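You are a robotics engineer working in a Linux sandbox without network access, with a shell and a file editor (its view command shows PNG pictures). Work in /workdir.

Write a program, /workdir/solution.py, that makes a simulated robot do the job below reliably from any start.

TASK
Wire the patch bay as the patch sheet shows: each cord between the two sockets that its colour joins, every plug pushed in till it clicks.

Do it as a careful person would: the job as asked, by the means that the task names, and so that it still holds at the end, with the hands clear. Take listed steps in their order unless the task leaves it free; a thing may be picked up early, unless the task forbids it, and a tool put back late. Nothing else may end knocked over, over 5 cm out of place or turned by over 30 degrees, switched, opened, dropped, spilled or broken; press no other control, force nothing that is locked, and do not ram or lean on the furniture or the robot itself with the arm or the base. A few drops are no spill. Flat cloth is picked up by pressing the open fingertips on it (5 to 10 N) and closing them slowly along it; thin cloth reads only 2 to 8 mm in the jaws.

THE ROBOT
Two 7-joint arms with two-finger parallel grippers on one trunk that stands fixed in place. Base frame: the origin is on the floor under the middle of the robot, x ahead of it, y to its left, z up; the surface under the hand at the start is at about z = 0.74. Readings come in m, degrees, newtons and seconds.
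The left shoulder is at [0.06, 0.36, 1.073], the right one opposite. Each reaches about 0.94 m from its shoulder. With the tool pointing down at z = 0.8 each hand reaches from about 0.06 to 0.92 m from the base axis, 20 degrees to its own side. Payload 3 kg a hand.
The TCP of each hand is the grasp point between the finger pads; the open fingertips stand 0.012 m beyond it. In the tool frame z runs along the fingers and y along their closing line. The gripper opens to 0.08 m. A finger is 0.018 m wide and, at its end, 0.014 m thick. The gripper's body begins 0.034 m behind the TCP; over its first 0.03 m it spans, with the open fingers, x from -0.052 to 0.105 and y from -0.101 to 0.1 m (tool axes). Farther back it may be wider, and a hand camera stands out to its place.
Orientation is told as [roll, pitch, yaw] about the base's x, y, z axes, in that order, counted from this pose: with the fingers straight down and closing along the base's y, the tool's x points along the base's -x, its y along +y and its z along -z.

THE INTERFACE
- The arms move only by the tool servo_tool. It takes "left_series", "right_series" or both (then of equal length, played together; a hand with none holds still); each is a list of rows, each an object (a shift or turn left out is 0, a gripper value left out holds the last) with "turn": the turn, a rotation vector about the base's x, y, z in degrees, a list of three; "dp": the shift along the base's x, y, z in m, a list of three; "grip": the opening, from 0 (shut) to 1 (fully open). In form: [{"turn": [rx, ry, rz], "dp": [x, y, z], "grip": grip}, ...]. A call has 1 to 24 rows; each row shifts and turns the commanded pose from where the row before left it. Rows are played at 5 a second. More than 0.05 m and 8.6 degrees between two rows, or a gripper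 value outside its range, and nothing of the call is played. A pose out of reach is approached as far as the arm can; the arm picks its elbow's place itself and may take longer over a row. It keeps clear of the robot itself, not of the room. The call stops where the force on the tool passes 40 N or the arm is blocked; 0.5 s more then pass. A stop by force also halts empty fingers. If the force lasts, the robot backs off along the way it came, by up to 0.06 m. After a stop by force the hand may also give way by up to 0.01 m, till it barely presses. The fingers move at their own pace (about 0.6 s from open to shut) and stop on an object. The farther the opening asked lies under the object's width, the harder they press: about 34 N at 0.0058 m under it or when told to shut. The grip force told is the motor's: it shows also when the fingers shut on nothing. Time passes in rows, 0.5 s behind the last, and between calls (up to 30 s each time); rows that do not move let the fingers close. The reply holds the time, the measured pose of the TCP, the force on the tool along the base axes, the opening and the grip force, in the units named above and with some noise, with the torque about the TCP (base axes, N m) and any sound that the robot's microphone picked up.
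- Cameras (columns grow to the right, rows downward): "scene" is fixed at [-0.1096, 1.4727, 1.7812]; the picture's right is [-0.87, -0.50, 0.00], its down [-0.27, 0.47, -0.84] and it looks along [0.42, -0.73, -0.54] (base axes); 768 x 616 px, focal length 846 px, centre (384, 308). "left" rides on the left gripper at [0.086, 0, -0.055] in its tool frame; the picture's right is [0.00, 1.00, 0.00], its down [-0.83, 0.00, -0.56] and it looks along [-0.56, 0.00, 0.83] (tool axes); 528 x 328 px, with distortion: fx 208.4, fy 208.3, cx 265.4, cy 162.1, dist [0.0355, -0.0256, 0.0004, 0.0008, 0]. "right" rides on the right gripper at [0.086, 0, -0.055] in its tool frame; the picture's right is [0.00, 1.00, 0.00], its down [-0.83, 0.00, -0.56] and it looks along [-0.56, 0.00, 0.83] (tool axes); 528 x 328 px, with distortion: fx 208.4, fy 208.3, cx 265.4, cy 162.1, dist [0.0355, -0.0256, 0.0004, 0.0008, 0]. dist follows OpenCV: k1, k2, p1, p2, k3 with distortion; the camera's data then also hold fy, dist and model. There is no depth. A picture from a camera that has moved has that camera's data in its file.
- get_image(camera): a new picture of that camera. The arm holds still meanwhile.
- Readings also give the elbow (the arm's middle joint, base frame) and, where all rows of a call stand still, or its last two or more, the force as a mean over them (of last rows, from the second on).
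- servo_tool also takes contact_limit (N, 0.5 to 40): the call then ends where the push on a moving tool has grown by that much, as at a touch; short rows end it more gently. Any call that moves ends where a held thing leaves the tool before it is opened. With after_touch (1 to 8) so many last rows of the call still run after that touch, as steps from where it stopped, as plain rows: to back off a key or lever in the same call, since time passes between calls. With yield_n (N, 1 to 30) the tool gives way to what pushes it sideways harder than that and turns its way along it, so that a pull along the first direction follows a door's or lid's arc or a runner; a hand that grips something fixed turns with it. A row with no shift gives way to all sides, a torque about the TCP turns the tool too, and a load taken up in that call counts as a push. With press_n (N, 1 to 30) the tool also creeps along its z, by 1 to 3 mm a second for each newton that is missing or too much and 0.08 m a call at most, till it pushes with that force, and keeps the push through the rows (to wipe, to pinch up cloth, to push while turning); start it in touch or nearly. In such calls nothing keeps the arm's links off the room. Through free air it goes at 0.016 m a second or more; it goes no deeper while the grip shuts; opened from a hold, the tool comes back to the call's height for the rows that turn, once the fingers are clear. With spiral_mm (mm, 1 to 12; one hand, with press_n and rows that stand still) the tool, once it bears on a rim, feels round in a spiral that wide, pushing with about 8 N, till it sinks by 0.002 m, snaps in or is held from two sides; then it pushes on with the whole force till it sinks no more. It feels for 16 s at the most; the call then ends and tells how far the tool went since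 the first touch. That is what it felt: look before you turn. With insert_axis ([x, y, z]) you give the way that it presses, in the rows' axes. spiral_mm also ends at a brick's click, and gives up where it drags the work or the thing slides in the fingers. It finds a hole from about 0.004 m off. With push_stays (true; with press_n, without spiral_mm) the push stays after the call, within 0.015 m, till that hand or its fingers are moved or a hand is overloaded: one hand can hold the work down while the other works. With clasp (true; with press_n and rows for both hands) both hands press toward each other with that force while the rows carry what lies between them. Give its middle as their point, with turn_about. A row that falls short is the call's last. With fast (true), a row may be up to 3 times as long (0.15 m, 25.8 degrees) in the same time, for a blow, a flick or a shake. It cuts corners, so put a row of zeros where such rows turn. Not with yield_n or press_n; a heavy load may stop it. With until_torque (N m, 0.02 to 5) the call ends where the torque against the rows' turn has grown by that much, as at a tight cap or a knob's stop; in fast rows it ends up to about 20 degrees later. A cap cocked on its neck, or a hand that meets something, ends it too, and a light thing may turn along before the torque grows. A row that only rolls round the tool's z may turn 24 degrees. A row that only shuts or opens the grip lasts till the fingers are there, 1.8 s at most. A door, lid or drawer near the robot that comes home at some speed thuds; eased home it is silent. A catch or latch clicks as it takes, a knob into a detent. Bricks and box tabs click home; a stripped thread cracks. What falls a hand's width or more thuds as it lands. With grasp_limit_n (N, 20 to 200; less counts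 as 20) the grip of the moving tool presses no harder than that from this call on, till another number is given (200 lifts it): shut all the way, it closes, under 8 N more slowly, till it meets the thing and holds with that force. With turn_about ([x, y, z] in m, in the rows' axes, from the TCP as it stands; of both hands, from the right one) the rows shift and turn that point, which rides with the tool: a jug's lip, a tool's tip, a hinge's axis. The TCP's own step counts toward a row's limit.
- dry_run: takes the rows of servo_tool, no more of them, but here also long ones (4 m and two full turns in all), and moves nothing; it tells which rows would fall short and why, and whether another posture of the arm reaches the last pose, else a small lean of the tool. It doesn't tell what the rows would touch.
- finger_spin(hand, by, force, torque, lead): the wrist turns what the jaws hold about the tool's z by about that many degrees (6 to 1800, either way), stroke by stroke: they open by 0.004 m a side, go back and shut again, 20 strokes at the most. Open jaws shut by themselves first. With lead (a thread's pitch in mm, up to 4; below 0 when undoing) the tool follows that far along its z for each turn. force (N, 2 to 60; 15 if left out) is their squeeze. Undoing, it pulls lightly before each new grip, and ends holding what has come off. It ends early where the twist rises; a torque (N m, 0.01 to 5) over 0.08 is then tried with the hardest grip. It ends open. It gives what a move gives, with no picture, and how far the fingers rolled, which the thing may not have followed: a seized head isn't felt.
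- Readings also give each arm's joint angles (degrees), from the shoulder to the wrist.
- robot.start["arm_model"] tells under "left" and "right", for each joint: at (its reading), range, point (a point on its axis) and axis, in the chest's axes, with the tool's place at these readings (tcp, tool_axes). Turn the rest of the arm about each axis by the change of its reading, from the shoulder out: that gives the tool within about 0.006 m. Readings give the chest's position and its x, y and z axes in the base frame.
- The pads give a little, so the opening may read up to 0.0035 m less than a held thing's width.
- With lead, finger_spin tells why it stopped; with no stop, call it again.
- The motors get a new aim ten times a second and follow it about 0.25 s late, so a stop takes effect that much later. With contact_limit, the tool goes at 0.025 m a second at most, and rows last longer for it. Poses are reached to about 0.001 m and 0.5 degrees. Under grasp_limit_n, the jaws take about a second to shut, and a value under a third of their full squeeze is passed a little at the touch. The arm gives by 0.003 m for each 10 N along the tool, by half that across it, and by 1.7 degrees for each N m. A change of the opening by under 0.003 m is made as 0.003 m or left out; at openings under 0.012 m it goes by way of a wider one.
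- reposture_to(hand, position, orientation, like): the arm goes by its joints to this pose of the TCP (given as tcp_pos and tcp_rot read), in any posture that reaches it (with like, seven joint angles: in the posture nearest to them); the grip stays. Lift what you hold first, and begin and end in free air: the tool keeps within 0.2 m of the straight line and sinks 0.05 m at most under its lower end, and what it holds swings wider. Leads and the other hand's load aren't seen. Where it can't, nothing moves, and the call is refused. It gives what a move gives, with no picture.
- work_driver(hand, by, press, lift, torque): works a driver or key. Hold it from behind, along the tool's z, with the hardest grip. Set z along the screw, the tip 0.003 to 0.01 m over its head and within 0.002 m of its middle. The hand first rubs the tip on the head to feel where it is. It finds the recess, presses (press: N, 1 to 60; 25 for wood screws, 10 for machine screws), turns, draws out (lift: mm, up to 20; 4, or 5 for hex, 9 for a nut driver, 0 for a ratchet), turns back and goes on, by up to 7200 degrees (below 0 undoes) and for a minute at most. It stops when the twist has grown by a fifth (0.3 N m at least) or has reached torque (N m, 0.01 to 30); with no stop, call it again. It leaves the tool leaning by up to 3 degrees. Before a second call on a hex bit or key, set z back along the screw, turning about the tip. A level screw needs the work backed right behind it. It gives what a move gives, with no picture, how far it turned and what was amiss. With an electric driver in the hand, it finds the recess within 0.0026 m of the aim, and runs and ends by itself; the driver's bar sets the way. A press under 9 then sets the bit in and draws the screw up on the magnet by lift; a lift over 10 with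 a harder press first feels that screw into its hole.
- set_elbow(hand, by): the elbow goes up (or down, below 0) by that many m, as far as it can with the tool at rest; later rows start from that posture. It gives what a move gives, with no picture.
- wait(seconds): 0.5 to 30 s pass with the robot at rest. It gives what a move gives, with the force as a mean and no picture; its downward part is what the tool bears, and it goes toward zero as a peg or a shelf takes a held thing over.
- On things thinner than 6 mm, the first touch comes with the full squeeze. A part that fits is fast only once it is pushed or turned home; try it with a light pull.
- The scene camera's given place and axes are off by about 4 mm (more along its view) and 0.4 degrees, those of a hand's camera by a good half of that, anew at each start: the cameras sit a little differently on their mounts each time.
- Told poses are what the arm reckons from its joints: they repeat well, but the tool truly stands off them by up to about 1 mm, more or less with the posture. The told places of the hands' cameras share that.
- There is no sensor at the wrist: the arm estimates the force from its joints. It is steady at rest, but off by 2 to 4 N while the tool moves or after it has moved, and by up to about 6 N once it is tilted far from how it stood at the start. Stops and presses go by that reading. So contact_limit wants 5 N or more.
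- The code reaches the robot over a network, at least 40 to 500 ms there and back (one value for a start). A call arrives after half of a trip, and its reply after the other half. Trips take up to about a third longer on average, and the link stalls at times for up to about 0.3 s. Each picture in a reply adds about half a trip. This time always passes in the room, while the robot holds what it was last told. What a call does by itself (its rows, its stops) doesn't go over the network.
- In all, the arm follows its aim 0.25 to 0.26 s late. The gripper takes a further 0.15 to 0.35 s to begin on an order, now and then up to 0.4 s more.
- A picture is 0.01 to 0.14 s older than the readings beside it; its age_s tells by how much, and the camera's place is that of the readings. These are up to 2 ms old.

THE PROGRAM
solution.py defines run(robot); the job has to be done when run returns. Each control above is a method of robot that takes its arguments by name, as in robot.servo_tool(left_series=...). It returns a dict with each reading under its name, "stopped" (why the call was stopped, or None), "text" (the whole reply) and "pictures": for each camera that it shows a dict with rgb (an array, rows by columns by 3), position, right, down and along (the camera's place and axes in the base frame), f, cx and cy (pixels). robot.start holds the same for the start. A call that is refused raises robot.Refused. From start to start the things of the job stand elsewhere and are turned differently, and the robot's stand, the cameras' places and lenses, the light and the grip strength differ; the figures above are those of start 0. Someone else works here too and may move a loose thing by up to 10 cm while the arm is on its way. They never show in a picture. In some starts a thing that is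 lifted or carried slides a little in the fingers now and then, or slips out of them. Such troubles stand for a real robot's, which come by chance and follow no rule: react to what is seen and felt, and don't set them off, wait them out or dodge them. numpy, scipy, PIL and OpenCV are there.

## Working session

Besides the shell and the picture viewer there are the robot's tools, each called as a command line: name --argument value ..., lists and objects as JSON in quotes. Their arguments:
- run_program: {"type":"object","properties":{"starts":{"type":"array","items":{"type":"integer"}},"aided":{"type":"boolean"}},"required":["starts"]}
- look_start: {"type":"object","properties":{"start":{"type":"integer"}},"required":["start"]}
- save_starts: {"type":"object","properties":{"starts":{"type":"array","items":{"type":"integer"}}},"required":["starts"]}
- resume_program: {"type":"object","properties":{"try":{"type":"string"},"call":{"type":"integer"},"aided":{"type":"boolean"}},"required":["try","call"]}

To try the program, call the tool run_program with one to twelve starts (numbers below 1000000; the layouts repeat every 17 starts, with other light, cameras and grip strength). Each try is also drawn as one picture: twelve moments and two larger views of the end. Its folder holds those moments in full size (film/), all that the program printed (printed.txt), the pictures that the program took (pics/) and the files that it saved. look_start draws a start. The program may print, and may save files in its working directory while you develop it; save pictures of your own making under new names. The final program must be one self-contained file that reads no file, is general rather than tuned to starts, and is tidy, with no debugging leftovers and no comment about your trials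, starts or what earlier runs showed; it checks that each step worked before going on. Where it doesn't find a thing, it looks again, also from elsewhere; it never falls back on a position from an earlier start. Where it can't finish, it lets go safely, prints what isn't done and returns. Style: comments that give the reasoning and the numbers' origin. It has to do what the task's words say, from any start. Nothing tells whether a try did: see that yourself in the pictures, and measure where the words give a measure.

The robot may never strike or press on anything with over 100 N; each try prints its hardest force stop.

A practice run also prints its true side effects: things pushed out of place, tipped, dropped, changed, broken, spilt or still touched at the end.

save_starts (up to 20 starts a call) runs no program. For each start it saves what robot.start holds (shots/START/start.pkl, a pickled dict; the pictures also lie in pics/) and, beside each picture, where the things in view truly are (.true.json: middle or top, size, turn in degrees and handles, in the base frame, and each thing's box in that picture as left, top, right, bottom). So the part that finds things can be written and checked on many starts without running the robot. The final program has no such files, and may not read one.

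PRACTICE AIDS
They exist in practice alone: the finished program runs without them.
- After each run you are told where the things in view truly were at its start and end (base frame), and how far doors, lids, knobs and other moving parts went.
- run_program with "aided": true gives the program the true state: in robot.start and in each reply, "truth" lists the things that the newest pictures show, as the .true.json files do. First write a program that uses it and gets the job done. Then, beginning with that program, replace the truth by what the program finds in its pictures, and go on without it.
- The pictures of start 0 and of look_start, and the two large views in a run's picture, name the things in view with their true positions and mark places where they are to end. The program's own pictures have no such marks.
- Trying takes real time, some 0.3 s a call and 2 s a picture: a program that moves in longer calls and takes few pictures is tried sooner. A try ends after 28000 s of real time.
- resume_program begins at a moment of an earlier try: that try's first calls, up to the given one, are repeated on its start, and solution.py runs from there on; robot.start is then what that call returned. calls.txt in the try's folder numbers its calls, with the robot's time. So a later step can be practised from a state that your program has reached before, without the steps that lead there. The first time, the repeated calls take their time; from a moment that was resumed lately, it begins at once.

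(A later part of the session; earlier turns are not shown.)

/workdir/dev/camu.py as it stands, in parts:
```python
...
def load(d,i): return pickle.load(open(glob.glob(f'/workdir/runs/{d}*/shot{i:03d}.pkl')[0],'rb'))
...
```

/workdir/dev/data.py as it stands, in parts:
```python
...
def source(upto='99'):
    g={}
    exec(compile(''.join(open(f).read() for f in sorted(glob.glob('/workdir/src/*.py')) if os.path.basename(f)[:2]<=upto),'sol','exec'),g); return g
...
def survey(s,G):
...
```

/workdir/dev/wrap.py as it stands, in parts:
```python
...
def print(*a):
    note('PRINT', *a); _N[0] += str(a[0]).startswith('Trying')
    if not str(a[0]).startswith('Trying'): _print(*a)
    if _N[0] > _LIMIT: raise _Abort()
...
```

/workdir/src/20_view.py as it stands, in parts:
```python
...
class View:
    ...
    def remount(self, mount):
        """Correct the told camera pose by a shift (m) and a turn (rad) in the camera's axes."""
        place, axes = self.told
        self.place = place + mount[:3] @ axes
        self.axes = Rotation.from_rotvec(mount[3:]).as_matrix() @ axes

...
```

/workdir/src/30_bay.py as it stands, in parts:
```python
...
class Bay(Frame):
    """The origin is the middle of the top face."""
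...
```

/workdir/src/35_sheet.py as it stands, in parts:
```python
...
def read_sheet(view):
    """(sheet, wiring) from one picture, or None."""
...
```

```bash
cd /workdir && cat src/30_bay.py src/35_sheet.py
```

```text
# ---------------------------------------------------------------------------
# The patch bay, and the cameras' mounts
# ---------------------------------------------------------------------------

BACK, FRONT = 0, 1            # rows; a socket is (row, column), column 0 at the robot's left
COLUMNS = 8
PITCH, ROW_GAP = 0.043, 0.056                 # socket spacing, measured in pictures like all sizes here
BAY_HALF = np.array([0.066, 0.185])           # half depth and half length of the case
BAY_TOP = TABLE + 0.048
LABEL_BAND = (0.044, 0.060)                   # distance of the cream label strips from the middle line
SOCKETS = list(itertools.product((BACK, FRONT), range(COLUMNS)))


class Frame:
    """A level frame: x points away from the robot, y to its left."""

    def __init__(self, x, y, z, yaw):
        self.origin, self.yaw, self.axes = np.array([x, y, z]), yaw, turn(UP, yaw)

    def world(self, local):
        return self.origin + np.asarray(local, float) @ self.axes.T

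    def local(self, points):
        return (np.asarray(points, float) - self.origin) @ self.axes


class Bay(Frame):
    """The origin is the middle of the top face."""

    def socket(self, socket):
        row, column = socket
        return self.world([(0.5 - row) * ROW_GAP, ((COLUMNS - 1) / 2 - column) * PITCH, 0])


def from_above(view, image, xs, ys, z):
    return view.look_up(image, grid(xs, ys, [z])[:, :, 0])


def find_bay(views):
    """Rough pose: a black case with two cream strips, matched in the pictures as seen from above."""
    step = 0.002
    xs, ys = np.arange(0.35, 0.95, step), np.arange(-0.45, 0.45, step)
    total, weight = 0, 1e-6
    for view in views:
        grey = view.rgb.mean(2)
        seen = from_above(view, view.free, xs, ys, BAY_TOP)
        table = np.median(grey[view.free > 0])
        total += seen * np.clip(from_above(view, grey, xs, ys, BAY_TOP) / table - 0.75, -0.25, 0.25) * 4
        weight += seen
    light = (total / np.maximum(weight, 1)).astype(np.float32)
    best = (0, None)
    patch = grid(np.arange(-90, 91) * step, np.arange(-110, 111) * step, [0])[:, :, 0]
    for yaw in np.arange(-35, 35.1, 1.0):
        x, y = np.abs(patch @ turn(UP, yaw)).transpose(2, 0, 1)[:2]
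        strips = (x > LABEL_BAND[0]) & (x < LABEL_BAND[1]) & (y < COLUMNS * PITCH / 2)
        case = (x < BAY_HALF[0]) & (y < BAY_HALF[1])
        rim = (x < BAY_HALF[0]) & (y < BAY_HALF[1] + 0.03) & ~case
        template = (strips * 2.0 - case + rim).astype(np.float32)
        score = cv2.filter2D(light, -1, template / np.abs(template).sum(), borderType=cv2.BORDER_CONSTANT)
        i, j = np.unravel_index(score.argmax(), score.shape)
        best = max(best, (score[i, j], Bay(xs[i], ys[j], BAY_TOP, yaw)), key=lambda b: b[0])
    return best[1] if best[0] > 0.4 else None


def find_socket(view, near, reach):
    """Pixel of the empty socket (a bright ring round a dark hole) within `reach` of a point, or None."""
    step, half = 0.0004, 28
    if (view.place - near)[2] < 0.45 * np.linalg.norm(view.place - near):
        return None                                               # too flat a view to centre a ring in
    span = np.arange(-half - round(reach / step), half + round(reach / step) + 1) * step
    xs, ys = near[0] + span, near[1] + span
    if from_above(view, view.free, xs[::6], ys[::6], near[2]).mean() < 0.97:
        return None
    grey = from_above(view, view.rgb.mean(2), xs, ys, near[2])
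    dark = np.percentile(grey, 35)
    # The metal shines on one side only; clipping keeps that from pulling the centre.
    ring = np.clip((grey - dark) / (0.9 * dark + 5), -0.3, 1).astype(np.float32)
    radius = np.linalg.norm(grid(*[np.arange(-half, half + 1) * step] * 2), axis=2)
    template = cv2.GaussianBlur(((radius < 0.0076) - 1.3 * (radius < 0.0033)).astype(np.float32), (0, 0), 2)
    score = cv2.matchTemplate(ring, template, cv2.TM_CCOEFF_NORMED)
    i, j = np.unravel_index(score.argmax(), score.shape)
    if score[i, j] < 0.7 or min(i, j) == 0 or max(i, j) == len(score) - 1:
        return None
    di, dj = [(a - c) / (2 * (a - 2 * b + c)) for a, b, c in (score[i - 1:i + 2, j], score[i, j - 1:j + 2])]
    return view.project([xs[half + i] + di * step, ys[half + j] + dj * step, near[2]])


PAD_MIDDLE = np.array([-0.0021, 0.046, 0.003])   # what the centroid of an open pad's outline stands for


def find_pads(view):
    """[(base-frame point, pixel)] of the open hand's black pads, where they stand against a light ground."""
    grey = cv2.GaussianBlur(view.rgb.mean(2), (0, 0), 0.7)
    found = []
    for sign in (1, -1):
        point = view.tcp + view.tool @ (PAD_MIDDLE * [1, sign, 1])
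        u, v = np.round(view.project(point)).astype(int)
        patch = grey[v - 42:v + 43, u - 36:u + 37]
        pad = np.percentile(patch[32:53, 29:44], 75)
        labels, _ = ndimage.label(ndimage.binary_opening(patch < 1.5 * pad, iterations=2))
        blob = labels == labels[42, 36]
        if 1450 < blob.sum() < 2150 and not (blob[[0, -1]].any() or blob[:, [0, -1]].any()):
            found.append((point, np.array(ndimage.center_of_mass(blob))[::-1] + [u - 36, v - 42]))
    return found


def fit_bay(bay, views):
    """Fit the bay and both cameras' mounts to the sockets and pads seen. Returns (bay, mounts) or None."""
    pads = [find_pads(view) for view in views]
    start = np.r_[bay.origin, bay.yaw, np.zeros(12)]
    # The cameras sit about 2 mm (more along the view) and 0.25 degrees off their told poses.
    prior = np.r_[1, 1, 0.001, 100, np.tile([0.002, 0.002, 0.004, 0.004, 0.004, 0.004], 2)]

    def unpack(x):
        mounts = {"left": x[4:10], "right": x[10:]}
        for view in views:
            view.remount(mounts[view.hand])
        return Bay(*x[:4]), mounts

    def misfit(x):
        trial, _ = unpack(x)
        errors = [(x - start) / prior]
        for view, sockets, marks in zip(views, seen, pads):
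            pairs = [(trial.socket(s), pixel) for s, pixel in sockets] + marks
            if pairs:
                points, pixels = map(np.array, zip(*pairs))
                errors.append((view.project(points) - pixels).ravel() / 0.8)
        return np.concatenate(errors)

    x = start
    for reach in (0.009, 0.004):
        bay, _ = unpack(x)
        seen = [[(s, pixel) for s in SOCKETS if (pixel := find_socket(view, bay.socket(s), reach)) is not None]
                for view in views]
        x = optimize.least_squares(misfit, x, x_scale=np.minimum(prior, 1), loss="soft_l1").x
    # Both end columns have to be seen, or the fit could sit a whole column off.
    columns = {s[1] for sockets in seen for s, _ in sockets}
    if len(columns) < COLUMNS or sum(map(len, seen)) < 24:
        return None
    fit_bay.debug = seen, pads, misfit(x)[16:]
    return unpack(x)


# ---------------------------------------------------------------------------
# Colours, and the patch sheet
# ---------------------------------------------------------------------------

# Hue, its tolerance (degrees) and saturation of the cords, once the picture is balanced to grey.
HUES = {"red": (2, 9, 0.62), "orange": (22, 10, 0.74), "yellow": (48, 13, 0.74),
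        "green": (131, 35, 0.5), "blue": (224, 30, 0.59)}
COLOURS = [*HUES, "white"]


def balanced(view):
    """The picture divided by the table's grey: table, wall and case are all near neutral."""
    seen = view.rgb[view.free > 0][::7]
    return view.rgb / np.median(seen[seen.mean(1) > 0.5 * np.percentile(seen.mean(1), 80)], 0)


def colour_shares(rgb):
    """{colour: how much of each pixel it covers, 0 to 1} for a balanced picture; "grey" is the lack of any hue."""
    hue = cv2.cvtColor(cv2.GaussianBlur(rgb, (0, 0), 0.7), cv2.COLOR_RGB2HSV)[..., 0]
    value = rgb.max(2)
    saturation = (value - rgb.min(2)) / np.maximum(value, 0.2 + 0.5 * value)     # damps the grain in the dark
    shares = {"grey": np.clip(3 - saturation / 0.08, 0, 1)}
    for colour, (middle, width, full) in HUES.items():
        off = np.abs((hue - middle + 180) % 360 - 180)
        shares[colour] = np.clip(3.5 - 3 * off / width, 0, 1) * np.clip((saturation / full - 0.2) / 0.6, 0, 1)
    return shares


PANEL_HALF = (0.195, 0.112)                   # the sheet's dark panel: half width, half height
DOT_PITCH, DOT_GAP = 0.048, 0.12              # the dots on it that stand for the sockets
SHEET_HALF_WIDTH, SHEET_SPAN = 0.21, (-0.14, 0.17)    # the whole sheet, from the panel's middle
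SHEET_HEIGHT, SHEET_LEAN = TABLE + 0.122, 30


class Sheet(Frame):
    """The origin is the panel's middle; z runs up the leaning face and x into it."""

    def __init__(self, x, y, z, yaw, lean):
        super().__init__(x, y, z, yaw)
        self.axes = self.axes @ turn([0, 1, 0], lean)

    def dot(self, socket):
        row, column = socket
        return self.world([0, ((COLUMNS - 1) / 2 - column) * DOT_PITCH, (0.5 - row) * DOT_GAP])


def dark_quadrilaterals(view):
    """Corner pixels (upper left, upper right, lower left, lower right) of large dark shapes."""
    grey = balanced(view).mean(2)
    for level in (0.75, 0.65, 0.85):
        dark = ((grey < level) & (view.free > 0)).astype(np.uint8)
        for outline in cv2.findContours(dark, cv2.RETR_LIST, cv2.CHAIN_APPROX_SIMPLE)[0]:
            hull = cv2.convexHull(outline)
            corners = cv2.approxPolyDP(hull, 0.02 * cv2.arcLength(hull, True), True)[:, 0]
            if len(corners) == 4 and cv2.contourArea(corners) > 5000:
                rays = view.rays(corners)
                top_first = np.argsort(-rays[:, 2] / np.abs(rays[:, 0]))
                order = [i for pair in top_first.reshape(2, 2) for i in sorted(pair, key=lambda i: -rays[i, 1])]
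                yield corners[order]


def read_dots(view, sheet):
    """{colour: its two sockets}, or None unless every dot is clearly a colour or an empty ring."""
    rgb = balanced(view)
    shares = colour_shares(rgb)
    grey = rgb.mean(2)
    paper = np.median(view.look_up(grey, sheet.world([(0, y, -PANEL_HALF[1] - 0.01) for y in (-0.1, 0, 0.1)])))
    disc = grid([0], [-0.002, 0, 0.002], [-0.002, 0, 0.002]).reshape(-1, 3) @ sheet.axes.T
    wiring = {}
    for socket in SOCKETS:
        points = sheet.dot(socket) + disc
        if view.look_up(view.free, points).min() < 1:
            return None
        colour = max(HUES, key=lambda c: view.look_up(shares[c], points).mean())
        if view.look_up(shares[colour], points).mean() < 0.5:
            # A white dot is filled, an unused socket's ring has a black middle.
            colour = "white" if view.look_up(grey, points).min() > 0.7 * paper else None
        if colour:
            wiring.setdefault(colour, []).append(socket)
    return wiring if len(wiring) > 1 and all(len(ends) == 2 for ends in wiring.values()) else None


def read_sheet(view):
    """(sheet, wiring) from one picture, or None."""
    model = np.array([(0, y * PANEL_HALF[0], z * PANEL_HALF[1]) for z in (1, -1) for y in (1, -1)])
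    for corners in dark_quadrilaterals(view):
        def misfit(x):
            errors = (view.project(Sheet(*x).world(model)) - corners).ravel()
            return np.r_[errors, (x[2] - SHEET_HEIGHT) / 0.003, x[4] - SHEET_LEAN]

        fit = optimize.least_squares(misfit, [*view.at_height(corners.mean(0), SHEET_HEIGHT), 0, SHEET_LEAN],
                                     x_scale=[0.01, 0.01, 0.01, 1, 1])
        if np.abs(fit.fun).max() < 2.5 and (wiring := read_dots(view, Sheet(*fit.x))):
            return Sheet(*fit.x), wiring
    return None
```

```bash
cd /workdir && cat src/40_plug.py; ls dev runs start0/pics v | head -120
```

```text
# ---------------------------------------------------------------------------
# Plugs
# ---------------------------------------------------------------------------

# Places along a plug, from the middle of its barrel towards the tip.
TIP, RING, SHOULDER, HEEL, TAIL = 0.045, 0.0356, 0.016, -0.016, -0.028       # RING is the pin's black insulator
PIN_LENGTH = TIP - SHOULDER
BARREL, PIN = 0.007, 0.0032                   # radii
LYING = TABLE + BARREL                        # height of a plug's axis when it lies flat
TABLE_EXTENT = ((0.28, 1.0), (-0.85, 0.85))   # where plugs are looked for


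class Plug:
    def __init__(self, colour, middle, pin, score=1.0):
        self.colour, self.middle, self.pin, self.score = colour, np.asarray(middle, float), unit(pin), score

    def at(self, along):
        return self.middle + np.multiply.outer(along, self.pin)


def table_brightness(view, grey, bare):
    """The table's grey round each pixel: a median over 0.07 m, which plugs and cords don't sway but shadows do."""
    size = 2 * int(np.clip(0.035 * view.focal[0] / (view.place[2] - TABLE), 15, 60)) + 1
    chequer = np.indices(grey.shape).sum(0) % 2 * 255         # as many lows as highs leave a median as it is
    median = cv2.medianBlur(np.where(bare, np.clip(grey * 128, 0, 255), chequer).astype(np.uint8), size) / 128
    enough = cv2.blur(bare.astype(np.float32), (size, size)) > 0.15
    return np.where(enough, np.clip(median, 0.45, 2), 1).astype(np.float32)


def add_evidence(view, bay, sheet):
    """Give the view a map for each colour: +1 on that colour, -1 off it, 0 where the picture can't tell."""
    rgb = balanced(view)
    shares = colour_shares(rgb)
    coloured = np.minimum(sum(shares[colour] for colour in HUES), 1)
    _, y, z = np.moveaxis(view.on_plane(sheet, 0), 2, 0)
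    known = (view.free > 0) & ~((np.abs(y) < SHEET_HALF_WIDTH + 0.005) & (z > SHEET_SPAN[0]) & (z < SHEET_SPAN[1]))
    top = np.abs(view.on_plane(bay, 2)[..., :2])
    case = (top < BAY_HALF + 0.002).all(2)
    # The label strips and the sockets' rings are as light as a white plug.
    printed = case & ((np.abs(top[..., 0] - np.mean(LABEL_BAND)) < np.ptp(LABEL_BAND) / 2 + 0.002)
                      | (np.hypot(top[..., 0] - ROW_GAP / 2, top[..., 1] % PITCH - PITCH / 2) < 0.009))
    view.grey = rgb.mean(2)
    table = table_brightness(view, view.grey, known & ~case & (coloured < 0.2) & (view.grey > 0.45))
    # White is 1.6 times as light as the table on top, and about 1.2 times towards its flanks.
    shares["white"] = np.clip((view.grey / table - 1.05) / 0.3, 0, 1) * shares["grey"]
    view.evidence = {}
    for colour in COLOURS:
        share = shares[colour]
        covered = np.clip(coloured - (share if colour in HUES else 0), 0, 1)      # another cord may lie on top
        signed = (2 * share - 1 + covered) * (known if colour in HUES else known & ~printed)
        view.evidence[colour] = cv2.GaussianBlur(np.clip(signed, -1, 1).astype(np.float32), (0, 0), 0.6)
    view.coloured, view.known = coloured, known.astype(np.float32)


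WHITE_LIFT = 0.0035
# The outline of barrel and cone as (place along the plug, radius).
FLANK = np.array([(s, BARREL) for s in np.linspace(0.014, -0.014, 7)]
                 + [(-0.0185, 0.0052), (-0.022, 0.0043), (-0.0255, 0.0035)])


def outline_score(views, colour, middles, pins):
    """How well plugs at these poses match the pictures: about 0.8 for a plug, 0.35 for bare cord."""
    total = weight = 0
    along, radius = FLANK.T
    shown = middles
    if colour == "white":         # only its lit upper side stands out from the table
        shown, radius = middles + WHITE_LIFT * (UP - pins[:, 2:] * pins), radius * 0.92
    for view in views:
        sight = shown - view.place
        distance = np.linalg.norm(sight, axis=1, keepdims=True)
        sight = sight / distance
        end_on = (sight * pins).sum(1, keepdims=True)
        across = unit(np.cross(pins, sight))
        ahead = unit(pins - end_on * sight)                       # the pin's direction in the picture
        rim = np.cross(across, pins) * -np.sign(end_on)           # the side of the shoulder that shows foremost
        margin = np.maximum(1.3 * distance / view.focal[0], 0.001)
        axis = shown[:, None] + along[:, None] * pins[:, None]
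        inside, outside = [axis[:, ::2]], []
        for side in (1, -1):
            inside.append(axis + side * (radius - margin)[..., None] * across[:, None])
            outside.append(axis + side * (radius + margin)[..., None] * across[:, None])
            for spread in (0.7, 0.8, 0.9):
                edge = shown + SHOULDER * pins + radius[0] * (side * spread * across + np.sqrt(1 - spread ** 2) * rim)
                inside.append((edge - margin * ahead - side * 0.5 * margin * across)[:, None])
                outside.append((edge + margin * ahead)[:, None])
        inside, outside = np.concatenate(inside, 1), np.concatenate(outside, 1)
        values = view.look_up(view.evidence[colour], np.concatenate([inside, outside], 1))
        count = inside.shape[1]
        nearness = 1 / distance.mean()                            # a nearer picture tells more
        total = total + nearness * (values[:, :count].mean(1) - values[:, count:].mean(1)) / 2
        weight += nearness
    slope = np.abs(pins[:, 2])
    lowest = np.minimum(middles[:, 2] - SHOULDER * slope - BARREL * np.sqrt(1 - np.minimum(slope, 1) ** 2),
                        middles[:, 2] + TIP * pins[:, 2])
    return total / weight - 30 * np.maximum(TABLE - 0.001 - lowest, 0)


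def pin_score(views, plug):
    """0 to 1: a bare metal pin stands out ahead of the barrel, and ends at the tip."""
    scores = []
    for view in views:
        across = unit(np.cross(plug.pin, plug.middle - view.place))
        axis = plug.at(np.r_[np.linspace(0.021, 0.033, 5), 0.041, np.linspace(0.051, 0.057, 3)])
        strip = axis[:, None] + np.array([-6, -2, -1, 0, 1, 2, 6])[:, None] * 0.001 * across
        if view.look_up(view.known, axis).mean() < 0.7:
            continue
        grey = view.look_up(view.grey, strip)
        contrast = np.minimum(*[np.abs(grey[:, 1:-1] - grey[:, [k]]).max(1) for k in (0, -1)])
        metal = np.clip(contrast / 0.25 - 0.3, 0, 1) * (1 - view.look_up(view.coloured, axis))
        scores.append(metal[:6].mean() * (1 - 0.7 * metal[6:].min()))
    return np.mean(scores) if scores else 0.5


def climb(score, start, spread, samples=160):
    """The best parameters near `start`: sample round the estimate, move to the best eighth, and narrow in."""
    random = np.random.default_rng(0)
    mean, spread = np.array(start, float), np.diag(spread)
    for _ in range(8):
        trials = mean + random.standard_normal((samples, len(mean))) @ spread
        best = trials[np.argsort(-score(trials))[:20]]
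        steps, mean = best - (mean + best.mean(0)) / 2, best.mean(0)
        spread = np.linalg.cholesky(steps.T @ steps / len(best) * 1.2 + 1e-14 * np.eye(len(mean))).T
    return mean


def refine(views, plug, shift, tilt, level=False):
    """The best pose nearby; with `level` the plug keeps its height and slope."""
    def score(poses):
        return outline_score(views, plug.colour, poses[:, :3], unit(poses[:, 3:]))

    pose = climb(score, np.r_[plug.middle, plug.pin], np.outer([shift, tilt], [1, 1, not level]).ravel())
    return Plug(plug.colour, pose[:3], pose[3:], score(pose[None])[0])


def settle(views, plug):
    """The refined pose. A plug on the table lies flat, or on its shoulder and tip if the cord lifts its tail;
    where one of these fits as well as the free pose, it is taken, since it is known much better."""
    plug = refine(views, plug, 0.003, 0.2)
    if plug.middle[2] < LYING + 0.007 and abs(plug.pin[2]) < 0.35:
        resting = max((refine(views, Plug(plug.colour, [*plug.middle[:2], LYING + SHOULDER * dip],
                                          unit(plug.pin * [1, 1, 0]) - dip * UP), 0.002, 0.05, level=True)
                       for dip in (0, 0.16)), key=lambda p: p.score + 0.1 * p.pin[2])
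        if resting.score > plug.score - 0.025:
            return resting
    return plug


def barrel_seeds(views, colour):
    """Points where the colour is too thick for a cord in one picture and also shows in the others."""
    soft = [cv2.GaussianBlur(view.evidence[colour], (0, 0), 1.5) for view in views]
    heights = np.arange(LYING, TABLE + 0.2, 0.002)
    seeds = []
    for view, image in zip(views, soft):
        thickness = cv2.distanceTransform((view.evidence[colour] > 0).astype(np.uint8), cv2.DIST_L2, 5)
        thickness = cv2.GaussianBlur(thickness, (0, 0), 1.5)
        peaks = np.argwhere((thickness == ndimage.maximum_filter(thickness, 9)) & (thickness > 1.5))
        for v, u in peaks[np.argsort(-thickness[tuple(peaks.T)])][:40]:
            points = np.array([view.at_height([u, v], z) for z in heights])
            radius = thickness[v, u] * ((points - view.place) @ view.axes[2]) / view.focal[0]
            fits = (radius > 0.003) & (radius < 0.011) & (points[:, 2] < view.place[2] - 0.05)
            for axis, (low, high) in enumerate(TABLE_EXTENT):
                fits &= (points[:, axis] > low) & (points[:, axis] < high)
            support = sum(other.look_up(values, points) for other, values in zip(views, soft) if other is not view)
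            support = np.where(fits, support - 2 * (heights - LYING), -9)
            if support.max() > 0.3:
                seeds.append((support.max() + 200 * radius[support.argmax()], points[support.argmax()]))
    kept = []
    for _, point in sorted(seeds, key=lambda seed: -seed[0]):
        if all(np.linalg.norm(point - other) > 0.014 for other in kept):
            kept.append(point)
    return kept[:8]


def sphere(count):
    z = np.linspace(-1, 1, count)
    angle = np.arange(count) * np.pi * (3 - np.sqrt(5))
    return np.c_[np.sqrt(1 - z * z) * np.cos(angle), np.sqrt(1 - z * z) * np.sin(angle), z]


def showing(views, colour, point):
    """The views in which a plug at this point would be in sight."""
    around = point + 0.015 * sphere(12)
    return [view for view in views if np.abs(view.look_up(view.evidence[colour], around)).mean() > 0.35]


def find_plugs(views, colour):
    """The plugs of a colour that at least two of the views show, the best match first."""
    directions = sphere(400)
    plugs = []
    for seed in barrel_seeds(views, colour):
        seen = showing(views, colour, seed)
        if len(seen) < 2 or any(np.linalg.norm(p.at([0.008, -0.008, -0.02]) - seed, axis=1).min() < 0.009 for p in plugs):
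            continue
        pins = np.tile(directions, (3, 1))
        middles = seed + np.repeat([-0.006, 0, 0.006], len(directions))[:, None] * pins
        best = outline_score(seen, colour, middles, pins).argmax()
        first = settle(seen, Plug(colour, middles[best], pins[best]))
        # Barrel and cone are nearly alike end for end, so the other way round gets its own try.
        both = [first, settle(seen, Plug(colour, first.at(-0.004), -first.pin))]
        for plug in both:
            plug.debug = plug.score, pin_score(seen, plug)
            plug.score += 0.3 * (pin_score(seen, plug) - 1)
        plug = max(both, key=lambda p: p.score)
        if plug.score > 0.3:
            plugs.append(plug)
    plugs.sort(key=lambda p: -p.score)
    return [p for i, p in enumerate(plugs) if all(np.linalg.norm(p.middle - q.middle) > 0.012 for q in plugs[:i])]


def off_axis(points, plug):
    """Distance of points from the plug's axis, between its tail and its tip."""
    along = np.clip((points - plug.middle) @ plug.pin, TAIL, TIP)
    return np.linalg.norm(points - plug.at(along), axis=1)


def trace_cords(first, second):
    """{colour: points in space, about 5 mm apart}: each pixel is put at the lowest height where both views agree."""
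    heights = TABLE + np.arange(0, 0.27, 0.002)
    cords = {}
    for colour in COLOURS:
        pixels = np.argwhere(first.evidence[colour][::2, ::2] > 0.3)[:, ::-1] * 2
        if len(pixels) == 0:
            continue
        pixels = pixels[::1 + len(pixels) // 1500]
        rays = first.rays(pixels)
        rays = rays[rays[:, 2] < -0.4]
        points = first.place + rays[:, None] * ((heights - first.place[2]) / rays[:, 2:])[..., None]
        agree = second.look_up(second.evidence[colour], points) > 0.2
        begun = np.cumsum(agree, 1) > 0
        run = agree & (np.cumsum(begun & ~agree, 1) == 0)
        found = (run.sum(1) > 0) & (run.sum(1) < 25)          # a long run: the cord lies along the baseline
        points = (points * run[..., None]).sum(1)[found] / run.sum(1)[found, None]
        for axis, (low, high) in enumerate(TABLE_EXTENT):
            points = points[(points[:, axis] > low) & (points[:, axis] < high)]
        cords[colour] = points[np.unique(np.round(points / 0.005), axis=0, return_index=True)[1]]
    return cords


class PinWatch:
    """A plug in the hand stays at the same pixels of that hand's camera for as long as it doesn't slip."""

    ALONG, ASIDE = np.arange(0, 0.052, 0.00025), np.arange(-0.007, 0.0071, 0.0005)

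    def __init__(self, view, plug):
        self.colour = plug.colour
        self.strip = view.project(plug.at(self.ALONG)[:, None] + self.ASIDE[:, None] * view.tool[:, 1])
        self.first = self.marks(view, np.abs(self.ASIDE) < 0.005)

    def marks(self, view, columns):
        """(ring's place along the plug, its place aside, shoulder's place along), or None if the ring is hidden."""
        light = np.log(sample(view.rgb, self.strip) + 8)
        grey = ndimage.uniform_filter(light.max(2), (3, 5))
        # The ring is 0.002 m long, and darker than the metal 0.0025 m to either side of it.
        dip = (np.minimum(np.roll(grey, 10, 0), np.roll(grey, -10, 0)) - grey) * columns
        dip *= (np.abs(self.ALONG - RING) < 0.011)[:, None]
        if dip.max() < 0.25:
            return None
        labels, _ = ndimage.label(dip > 0.5 * dip.max())
        row, column = ndimage.center_of_mass(dip, labels, labels.flat[dip.argmax()])
        ring = np.interp(row, np.arange(len(self.ALONG)), self.ALONG)
        line = light[:, max(round(column) - 4, 0):round(column) + 5].mean(1)
        edge = np.linalg.norm(ndimage.gaussian_filter1d(line - line.mean(1, keepdims=True), 3, 0, order=1), axis=1)
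        edge *= np.abs(self.ALONG - ring + RING - SHOULDER) < 0.007
        # A white barrel has no hue to tell it from the pin.
        shoulder = self.ALONG[edge.argmax()] if self.colour in HUES else ring - RING + SHOULDER
        return np.array([ring, np.interp(column, np.arange(len(self.ASIDE)), self.ASIDE), shoulder])

    def change(self, view):
        """How far each of the marks has moved since the first picture, or None if they are hidden."""
        marks = self.marks(view, np.abs(self.ASIDE - self.first[1]) < 0.002)
        return None if marks is None else marks - self.first
dev:
build.sh
camu.py
cases9.pkl
data.py
e1.py
e2.py
e3.py
e4.py
e5.py
e6.py
fits.pkl
lib0.py
lv.py
mkcases.py
mont.py
n.sh
o1.py
o2.py
r1.py
r2.py
t1.py
t10.py
t11.py
t12.py
t13.py
t2.py
t3.py
t4.py
t5.py
t6.py
t7.py
t8.py
t9.py
wrap.py
x1.py
z1.py
z2.py
z3.py

runs:
002_start16
003_start16
004_start16
005_start1
006_start0
006_start1
006_start2
006_start3
006_start4
006_start5
006_start6
006_start7
006_start8
007_start10
007_start11
007_start12
007_start13
007_start14
007_start15
007_start16
007_start9
008_start3
009_start11
009_start16
009_start5
010_start5
011_start5
012_start0
012_start13
012_start3
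012_start5
012_start7
012_start9

start0/pics:
000_left.json
000_left.png
000_right.json
000_right.png
000_scene.json
000_scene.png

v:
a.png
m.png
m1.png
scene0.png
scene1.png
scene2.png
```

View /workdir/start0/pics/000_scene.png

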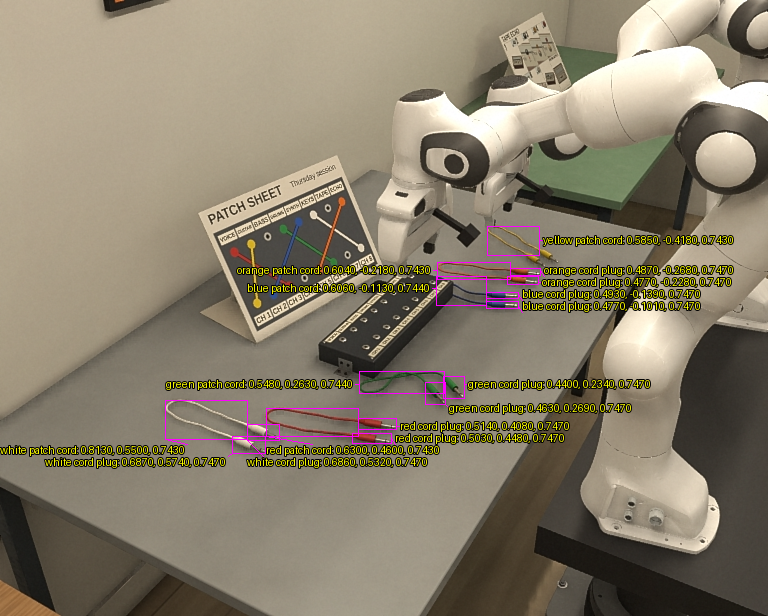

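```bash
cd /workdir && cat dev/x1.py dev/lv.py dev/data.py dev/n.sh dev/build.sh dev/t8.py; ls runs/010_start5 runs/011_start5 runs/011_start5/pics | head -80; cat runs/011_start5/printed.txt | head -60
```

```text
np.set_printoptions(precision=3, suppress=True, linewidth=250)
class R2(Rig):
    def __init__(s, robot): s.robot, s.reading, s.sounds = robot, robot.start, ""
def run(robot):
    rig = R2(robot); h = "left"
    def show(tag):
        r = robot.get_image(camera="scene"); p = rig.pose(h); Y = turn(UP, p[3])
        tt = [t for t in r["truth"] if t["name"] == "green cord plug"]
        print(tag, p[2:5], [((np.array(t["centre"]) - p[:3]) @ Y, t.get("tilt")) for t in tt if np.linalg.norm(np.array(t["centre"]) - p[:3]) > .04])
    p = rig.pose(h)
    rig.servo("right", [np.array([0.36, -0.55, 1.15, 0, 0, 0])])
    for z in (.9, 1.0, 1.08, 1.16):
        rig.servo(h, [np.r_[p[:2], z, p[3], 30, 0]], step=.03); show("lift")
    show("again")
    rig.servo(h, [np.r_[.45, .1, 1.16, -110, 30, 0]], step=.03); show("over"); show("again"); show("again")
    for pitch in (45, 15, 0, -20, -40):
        rig.servo(h, [np.r_[.45, .1, 1.16, -110, pitch, 0]], step=.03); show("pitch")
    rig.servo(h, [np.r_[.45, .1, 1.16, -110, 0, 0]], step=.03)
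    for z in (1.06, 1.02, .98):
        rig.servo(h, [np.r_[.45, .1, z, -110, 0, 0]], step=.03); show("down")
    for q in ([.55, .12, .96, -110, -15, 0], [.65, .14, .92, -110, -30, 0], [.70, .08, .89, -110, -40, 0], [.69, .03, .86, -110, -40, 0]):
        rig.servo(h, [np.array(q)], step=.03); show("drag %s" % q[:2])
# lv.py run i,j,k|a-b cols [scale]
from data import *
L=Log(sys.argv[1]); idx=[]
for t in sys.argv[2].split(','):
    idx+=L.pics(*map(int,t.split('-'))) if '-' in t else [min(L.pics(),key=lambda i:abs(i-int(t)+0.1))]
k=float(sys.argv[4]) if len(sys.argv)>4 else 1; ims=[]
for i in idx:
    c,p=L.pic(i); im=p['rgb']
    if c=='scene':
        q=(np.array([0.62,L.reading(i)['left_tcp_pos'][1]*0+float(os.environ.get('Y',0)),0.85])-p['position']); u=p['cx']+p['f']*q@p['right']/(q@p['along']); v=p['cy']+p['f']*q@p['down']/(q@p['along'])
        z=p['f']/(q@p['along'])*0.75/528
        im=cv2.warpAffine(im,np.array([[z,0,u-264*z],[0,z,v-164*z]]),(528,328),flags=cv2.WARP_INVERSE_MAP|cv2.INTER_CUBIC)
    im=np.clip(im*(135/np.percentile(im,60)),0,255).astype(np.uint8) if np.percentile(im,60)<110 and np.percentile(im,60)>60 else im
    im=cv2.resize(im,None,fx=k,fy=k,interpolation=cv2.INTER_CUBIC if k>1 else cv2.INTER_AREA)
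    cv2.putText(im,f"{i} {c} {L.tags.get(i,{}).get('tag','')}",(5,18),0,0.6,(255,255,0),2); ims.append(im)
save('m',tile(ims,int(sys.argv[3])))
import pickle,glob,os,sys
import numpy as np, cv2
np.set_printoptions(precision=4,suppress=True,linewidth=170)
def source(upto='99'):
    g={}
    exec(compile(''.join(open(f).read() for f in sorted(glob.glob('/workdir/src/*.py')) if os.path.basename(f)[:2]<=upto),'sol','exec'),g); return g
from scipy.spatial.transform import Rotation
def survey(s,G):
    d=glob.glob(f'/workdir/runs/00[67]_start{s}')[0]; out=[]
    st=pickle.load(open(f'/workdir/shots/{s}/start.pkl','rb'))
    for f in sorted(glob.glob(d+'/shot*.pkl')):
        p=pickle.load(open(f,'rb')); h=p['cam']
        v0=G['View'](st['pictures'][h],h,st,np.zeros(6)); v=G['View'](p,h,st,np.zeros(6))
        T=v.axes.T@v0.axes@v0.tool; t=v.place+v.axes.T@v0.axes@(v0.tcp-v0.place)
        rd={h+'_tcp_pos':t,h+'_tcp_rot':Rotation.from_matrix(T@G['FINGERS_DOWN']).as_euler('xyz',degrees=True),h+'_gripper_width':0.08}
        v=G['View'](p,h,rd,np.zeros(6)); v.tag=p['tag']; v.truth=p['read']['truth']; out.append(v)
    return out
def save(name,rgb): cv2.imwrite('/workdir/v/'+name+'.png',np.clip(rgb,0,255).astype(np.uint8)[:,:,::-1])
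def tile(ims,cols):
    ims=list(ims)
    while len(ims)%cols: ims.append(np.zeros_like(ims[0]))
    return np.vstack([np.hstack(ims[i:i+cols]) for i in range(0,len(ims),cols)])
class Log:
    """calls[i] = (name, args, reply) numbered as in notes.txt; tags[i] = tag dict of picture i"""
    def __init__(s,run):
        s.dir=glob.glob(f'/workdir/runs/{run}*')[0]; s.calls=[]; s.tags={}
        with open(s.dir+'/log.pkl','rb') as f:
            while True:
                try: c=pickle.load(f)
                except Exception: break
                if c[0]=='tag': s.tags[len(s.calls)-1]=c[1]
                else: s.calls.append(c)
    def pic(s,i):
        c,p=next(iter(s.calls[i][2]['pictures'].items())); return c,dict(p,rgb=cv2.imdecode(p['rgb'],1))
    def pics(s,a=1,b=10**6): return [i for i in range(max(a,1),min(b+1,len(s.calls))) if s.calls[i][0]=='get_image']
    def reading(s,i):
        while 'left_tcp_pos' not in s.calls[i][2]: i-=1
        return s.calls[i][2]
    def view(s,i,G,mounts=None):
        c,p=s.pic(i); return G['View'](p,c,s.reading(i),mounts[c] if mounts else np.zeros(6))
    def job(s,G):
        """replay the survey"""
        class Fake:
            start=s.calls[0][2]; Refused=KeyError; n=0
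            def __getattr__(f,name):
                def call(**k):
                    f.n+=1; nm,a,r=s.calls[f.n]
                    assert nm==name,(f.n,nm,name)
                    return dict(r,pictures={c:dict(p,rgb=cv2.imdecode(p['rgb'],1)) for c,p in r['pictures'].items()})
                return call
            def tag(f,*a): pass
        j=G['Job'](Fake()); j.survey(); return j
#!/bin/bash
# n.sh run [from] [count]: condensed notes
grep -v "stop/sound.*force on the tool changed" /workdir/runs/$1*/notes.txt | sed -E 's/stopped in row [0-9]+ \((left|right) hand\): //; s/the force on the tool changed by as much as was asked; the commanded pose now lies on the row.s line, as far along as the tool got/TOUCH/; s/it sank and bears again, or is held from two sides; the commanded pose is now the measured one/SANK/; s/; the commanded pose is now the measured one//; s/(0\.[0-9]{3})[0-9]/\1/g; s/ -?0\.000/ 0/g; s/\b0\.([0-9])/.\1/g; s/true-mine mm //' | awk -v a=${2:-0} '{n=substr($1,2)+0; if (n>=a) print}' | grep -vE "${4:-XXXX}" | head -${3:-60} | cut -c1-230
#!/bin/bash
cd /workdir; cat src/*.py dev/wrap.py > solution.py; python -c "import ast;ast.parse(open('solution.py').read())"; wc -l solution.py
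from data import *
import time
G=source(); globals().update({k:v for k,v in G.items() if not k.startswith('__')})
fits=pickle.load(open('dev/fits.pkl','rb'))
for s in map(int,sys.argv[1:]):
    V=survey(s,G)
    for v in V: v.remount(fits[s][2][v.hand])
    class R: start=pickle.load(open(f'shots/{s}/start.pkl','rb'))
    j=Job(R); j.bay=Bay(*fits[s][0],fits[s][1]); j.sheet,j.wiring=(read_sheet(V[4]) or read_sheet(V[5]))
    for v in V[:4]: add_evidence(v,j.bay,j.sheet)
    rooms=[j.take_stock([V[a],V[a+2]]) for a in (0,1)]
    print(s,end=' '); t=time.time(); gone=set()
    for c,sock in working_order(j.wiring):
        if sock[0]==0:
            r=rooms[c in('blue','orange','yellow')]
            room=Room(j.bay,j.sheet,j.seated,[p for p in r.loose if p.colour not in gone],{k:v for k,v in r.cords.items() if k not in gone})
            plugs=[p for p in room.loose if p.colour==c and p.score>0.45]
            try:
                ch=j.choose(room,plugs,sock); g,i=ch.grasp,ch.insertion; b=j.best_hand(room,c,sock)
                print(f'{c[0]}:{g.hand[0]}{g.slant:.0f}/{g.cost:.0f}'+(f'!{g.blocker[0]}' if g.blocker not in(None,c) else '')+(f'>{i.pose[3]:.0f}/{i.cost:.0f}' if i else f'({b.hand[0]}{b.pose[3]:.0f}/{b.cost:.0f})'),end=' ')
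            except Exception as e: print(c[0],repr(e)[:30],end=' ')
            gone.add(c)
        else:
            b=j.best_hand(j.bare_room(),c,sock); print(f'[{b.hand[0]}{b.pose[3]:.0f}/{b.cost:.0f}]' if b else '[X]',end=' ')
        j.seated[sock]=c
    print('%.0fs'%(time.time()-t))
runs/010_start5:
calls.txt
film
film.png
pics
printed.txt
solution.py

runs/011_start5:
calls.txt
film
film.png
pics
printed.txt
solution.py

runs/011_start5/pics:
052_scene.json
052_scene.png
054_scene.json
054_scene.png
056_scene.json
056_scene.png
058_scene.json
058_scene.png
059_scene.json
059_scene.png
061_scene.json
061_scene.png
062_scene.json
062_scene.png
063_scene.json
063_scene.png
065_scene.json
065_scene.png
067_scene.json
067_scene.png
069_scene.json
069_scene.png
071_scene.json
071_scene.png
073_scene.json
073_scene.png
076_scene.json
076_scene.png
078_scene.json
078_scene.png
080_scene.json
080_scene.png
082_scene.json
082_scene.png
084_scene.json
084_scene.png
086_scene.json
086_scene.png
088_scene.json
088_scene.png
lift [ 0.899  4.5   30.   ] [(array([-0.02 , -0.047, -0.152]), 90)]
lift [ 1.   4.9 30. ] [(array([-0.022, -0.051, -0.25 ]), 77)]
lift [ 1.08  4.5  29.9 ] [(array([-0.002, -0.041, -0.319]), 56)]
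lift [ 1.16  4.7  30.  ] [(array([ 0.045, -0.041, -0.374]), 11)]
again [ 1.16  4.7  30.  ] [(array([ 0.096,  0.026, -0.376]), 2)]
over [   1.16 -109.6    29.9 ] [(array([ 0.094, -0.004, -0.38 ]), 2)]
again [   1.16 -109.6    29.9 ] [(array([ 0.052, -0.009, -0.382]), 5)]
again [   1.16 -109.6    29.9 ] [(array([ 0.053, -0.005, -0.382]), 5)]
pitch [   1.16 -110.6    45.1 ] [(array([ 0.116,  0.023, -0.384]), 11)]
pitch [   1.161 -109.6     14.7  ] [(array([ 0.095, -0.008, -0.369]), 2)]
pitch [   1.16 -110.     -0.1 ] [(array([ 0.107,  0.017, -0.355]), 3)]
pitch [   1.16 -110.    -19.9 ] [(array([ 0.039, -0.024, -0.345]), 9)]
pitch [   1.16 -110.4   -39.9 ] [(array([ 0.099, -0.001, -0.33 ]), 3)]
down [   1.059 -110.1      0.1  ] [(array([ 0.077, -0.001, -0.291]), 40)]
down [   1.021 -110.1     -0.4  ] [(array([ 0.051, -0.033, -0.261]), 58)]
down [   0.98 -110.1     0.2 ] [(array([-0.068, -0.177, -0.221]), 60)]
drag [0.55, 0.12] [   0.959 -109.8    -15.1  ] [(array([ 0.027, -0.178, -0.211]), 81)]
drag [0.65, 0.14] [   0.921 -110.1    -29.8  ] [(array([ 0.075, -0.206, -0.173]), 81)]
drag [0.7, 0.08] [   0.89 -110.3   -40.  ] [(array([ 0.039, -0.241, -0.142]), 81)]
drag [0.69, 0.03] [   0.86 -109.7   -39.9 ] [(array([-0.007, -0.226, -0.112]), 81)]
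```

```bash
cd /workdir && mkdir -p old/src_012 && cp src/*.py old/src_012/ && cat > dev/o3.py <<'EOF'
from data import *
G=source(); globals().update({k:v for k,v in G.items() if not k.startswith('__')})
fits=pickle.load(open('dev/fits.pkl','rb'))
lay={}
for s in range(17):
    V=survey(s,G)
    for v in V: v.remount(fits[s][2][v.hand])
    st=pickle.load(open(f'shots/{s}/start.pkl','rb'))
    bay=Bay(*fits[s][0],fits[s][1]); sheet,wiring=(read_sheet(V[4]) or read_sheet(V[5]))
    lay[s]=(bay.origin,bay.yaw,sheet.origin,sheet.yaw)
    print(s,bay.origin[:2].round(3),round(bay.yaw,1),(sheet.origin-bay.origin)[:2].round(3),round(sheet.yaw))
pickle.dump((lay,wiring),open('dev/lay.pkl','wb'))
EOF
python dev/o3.py
```

```text
0 [0.66  0.101] 0.1 [ 0.239 -0.018] -11
1 [0.658 0.1  ] -0.0 [ 0.223 -0.049] -6
2 [0.61 0.05] -0.1 [ 0.212 -0.086] -3
3 [ 0.71  -0.051] -0.1 [ 0.299 -0.065] 6
4 [0.61 0.  ] 0.1 [0.262 0.024] -1
5 [ 0.66  -0.001] -0.1 [ 0.213 -0.029] 3
6 [0.61 0.  ] 0.0 [0.227 0.007] -5
7 [0.609 0.1  ] -0.0 [ 0.266 -0.054] -8
8 [ 0.66  -0.099] -0.0 [ 0.257 -0.115] -10
9 [ 0.61 -0.05] 0.1 [0.287 0.094] -8
10 [ 0.659 -0.05 ] -0.1 [0.27  0.024] -6
11 [ 0.609 -0.05 ] -0.1 [0.205 0.008] -6
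12 [0.61  0.101] 0.1 [0.305 0.039] 9
13 [0.611 0.15 ] -0.2 [ 0.212 -0.002] 15
14 [ 0.609 -0.05 ] -0.1 [0.248 0.114] 4
15 [0.609 0.05 ] -0.1 [ 0.293 -0.06 ] -7
16 [ 0.66 -0.  ] 0.0 [0.228 0.013] 7
```

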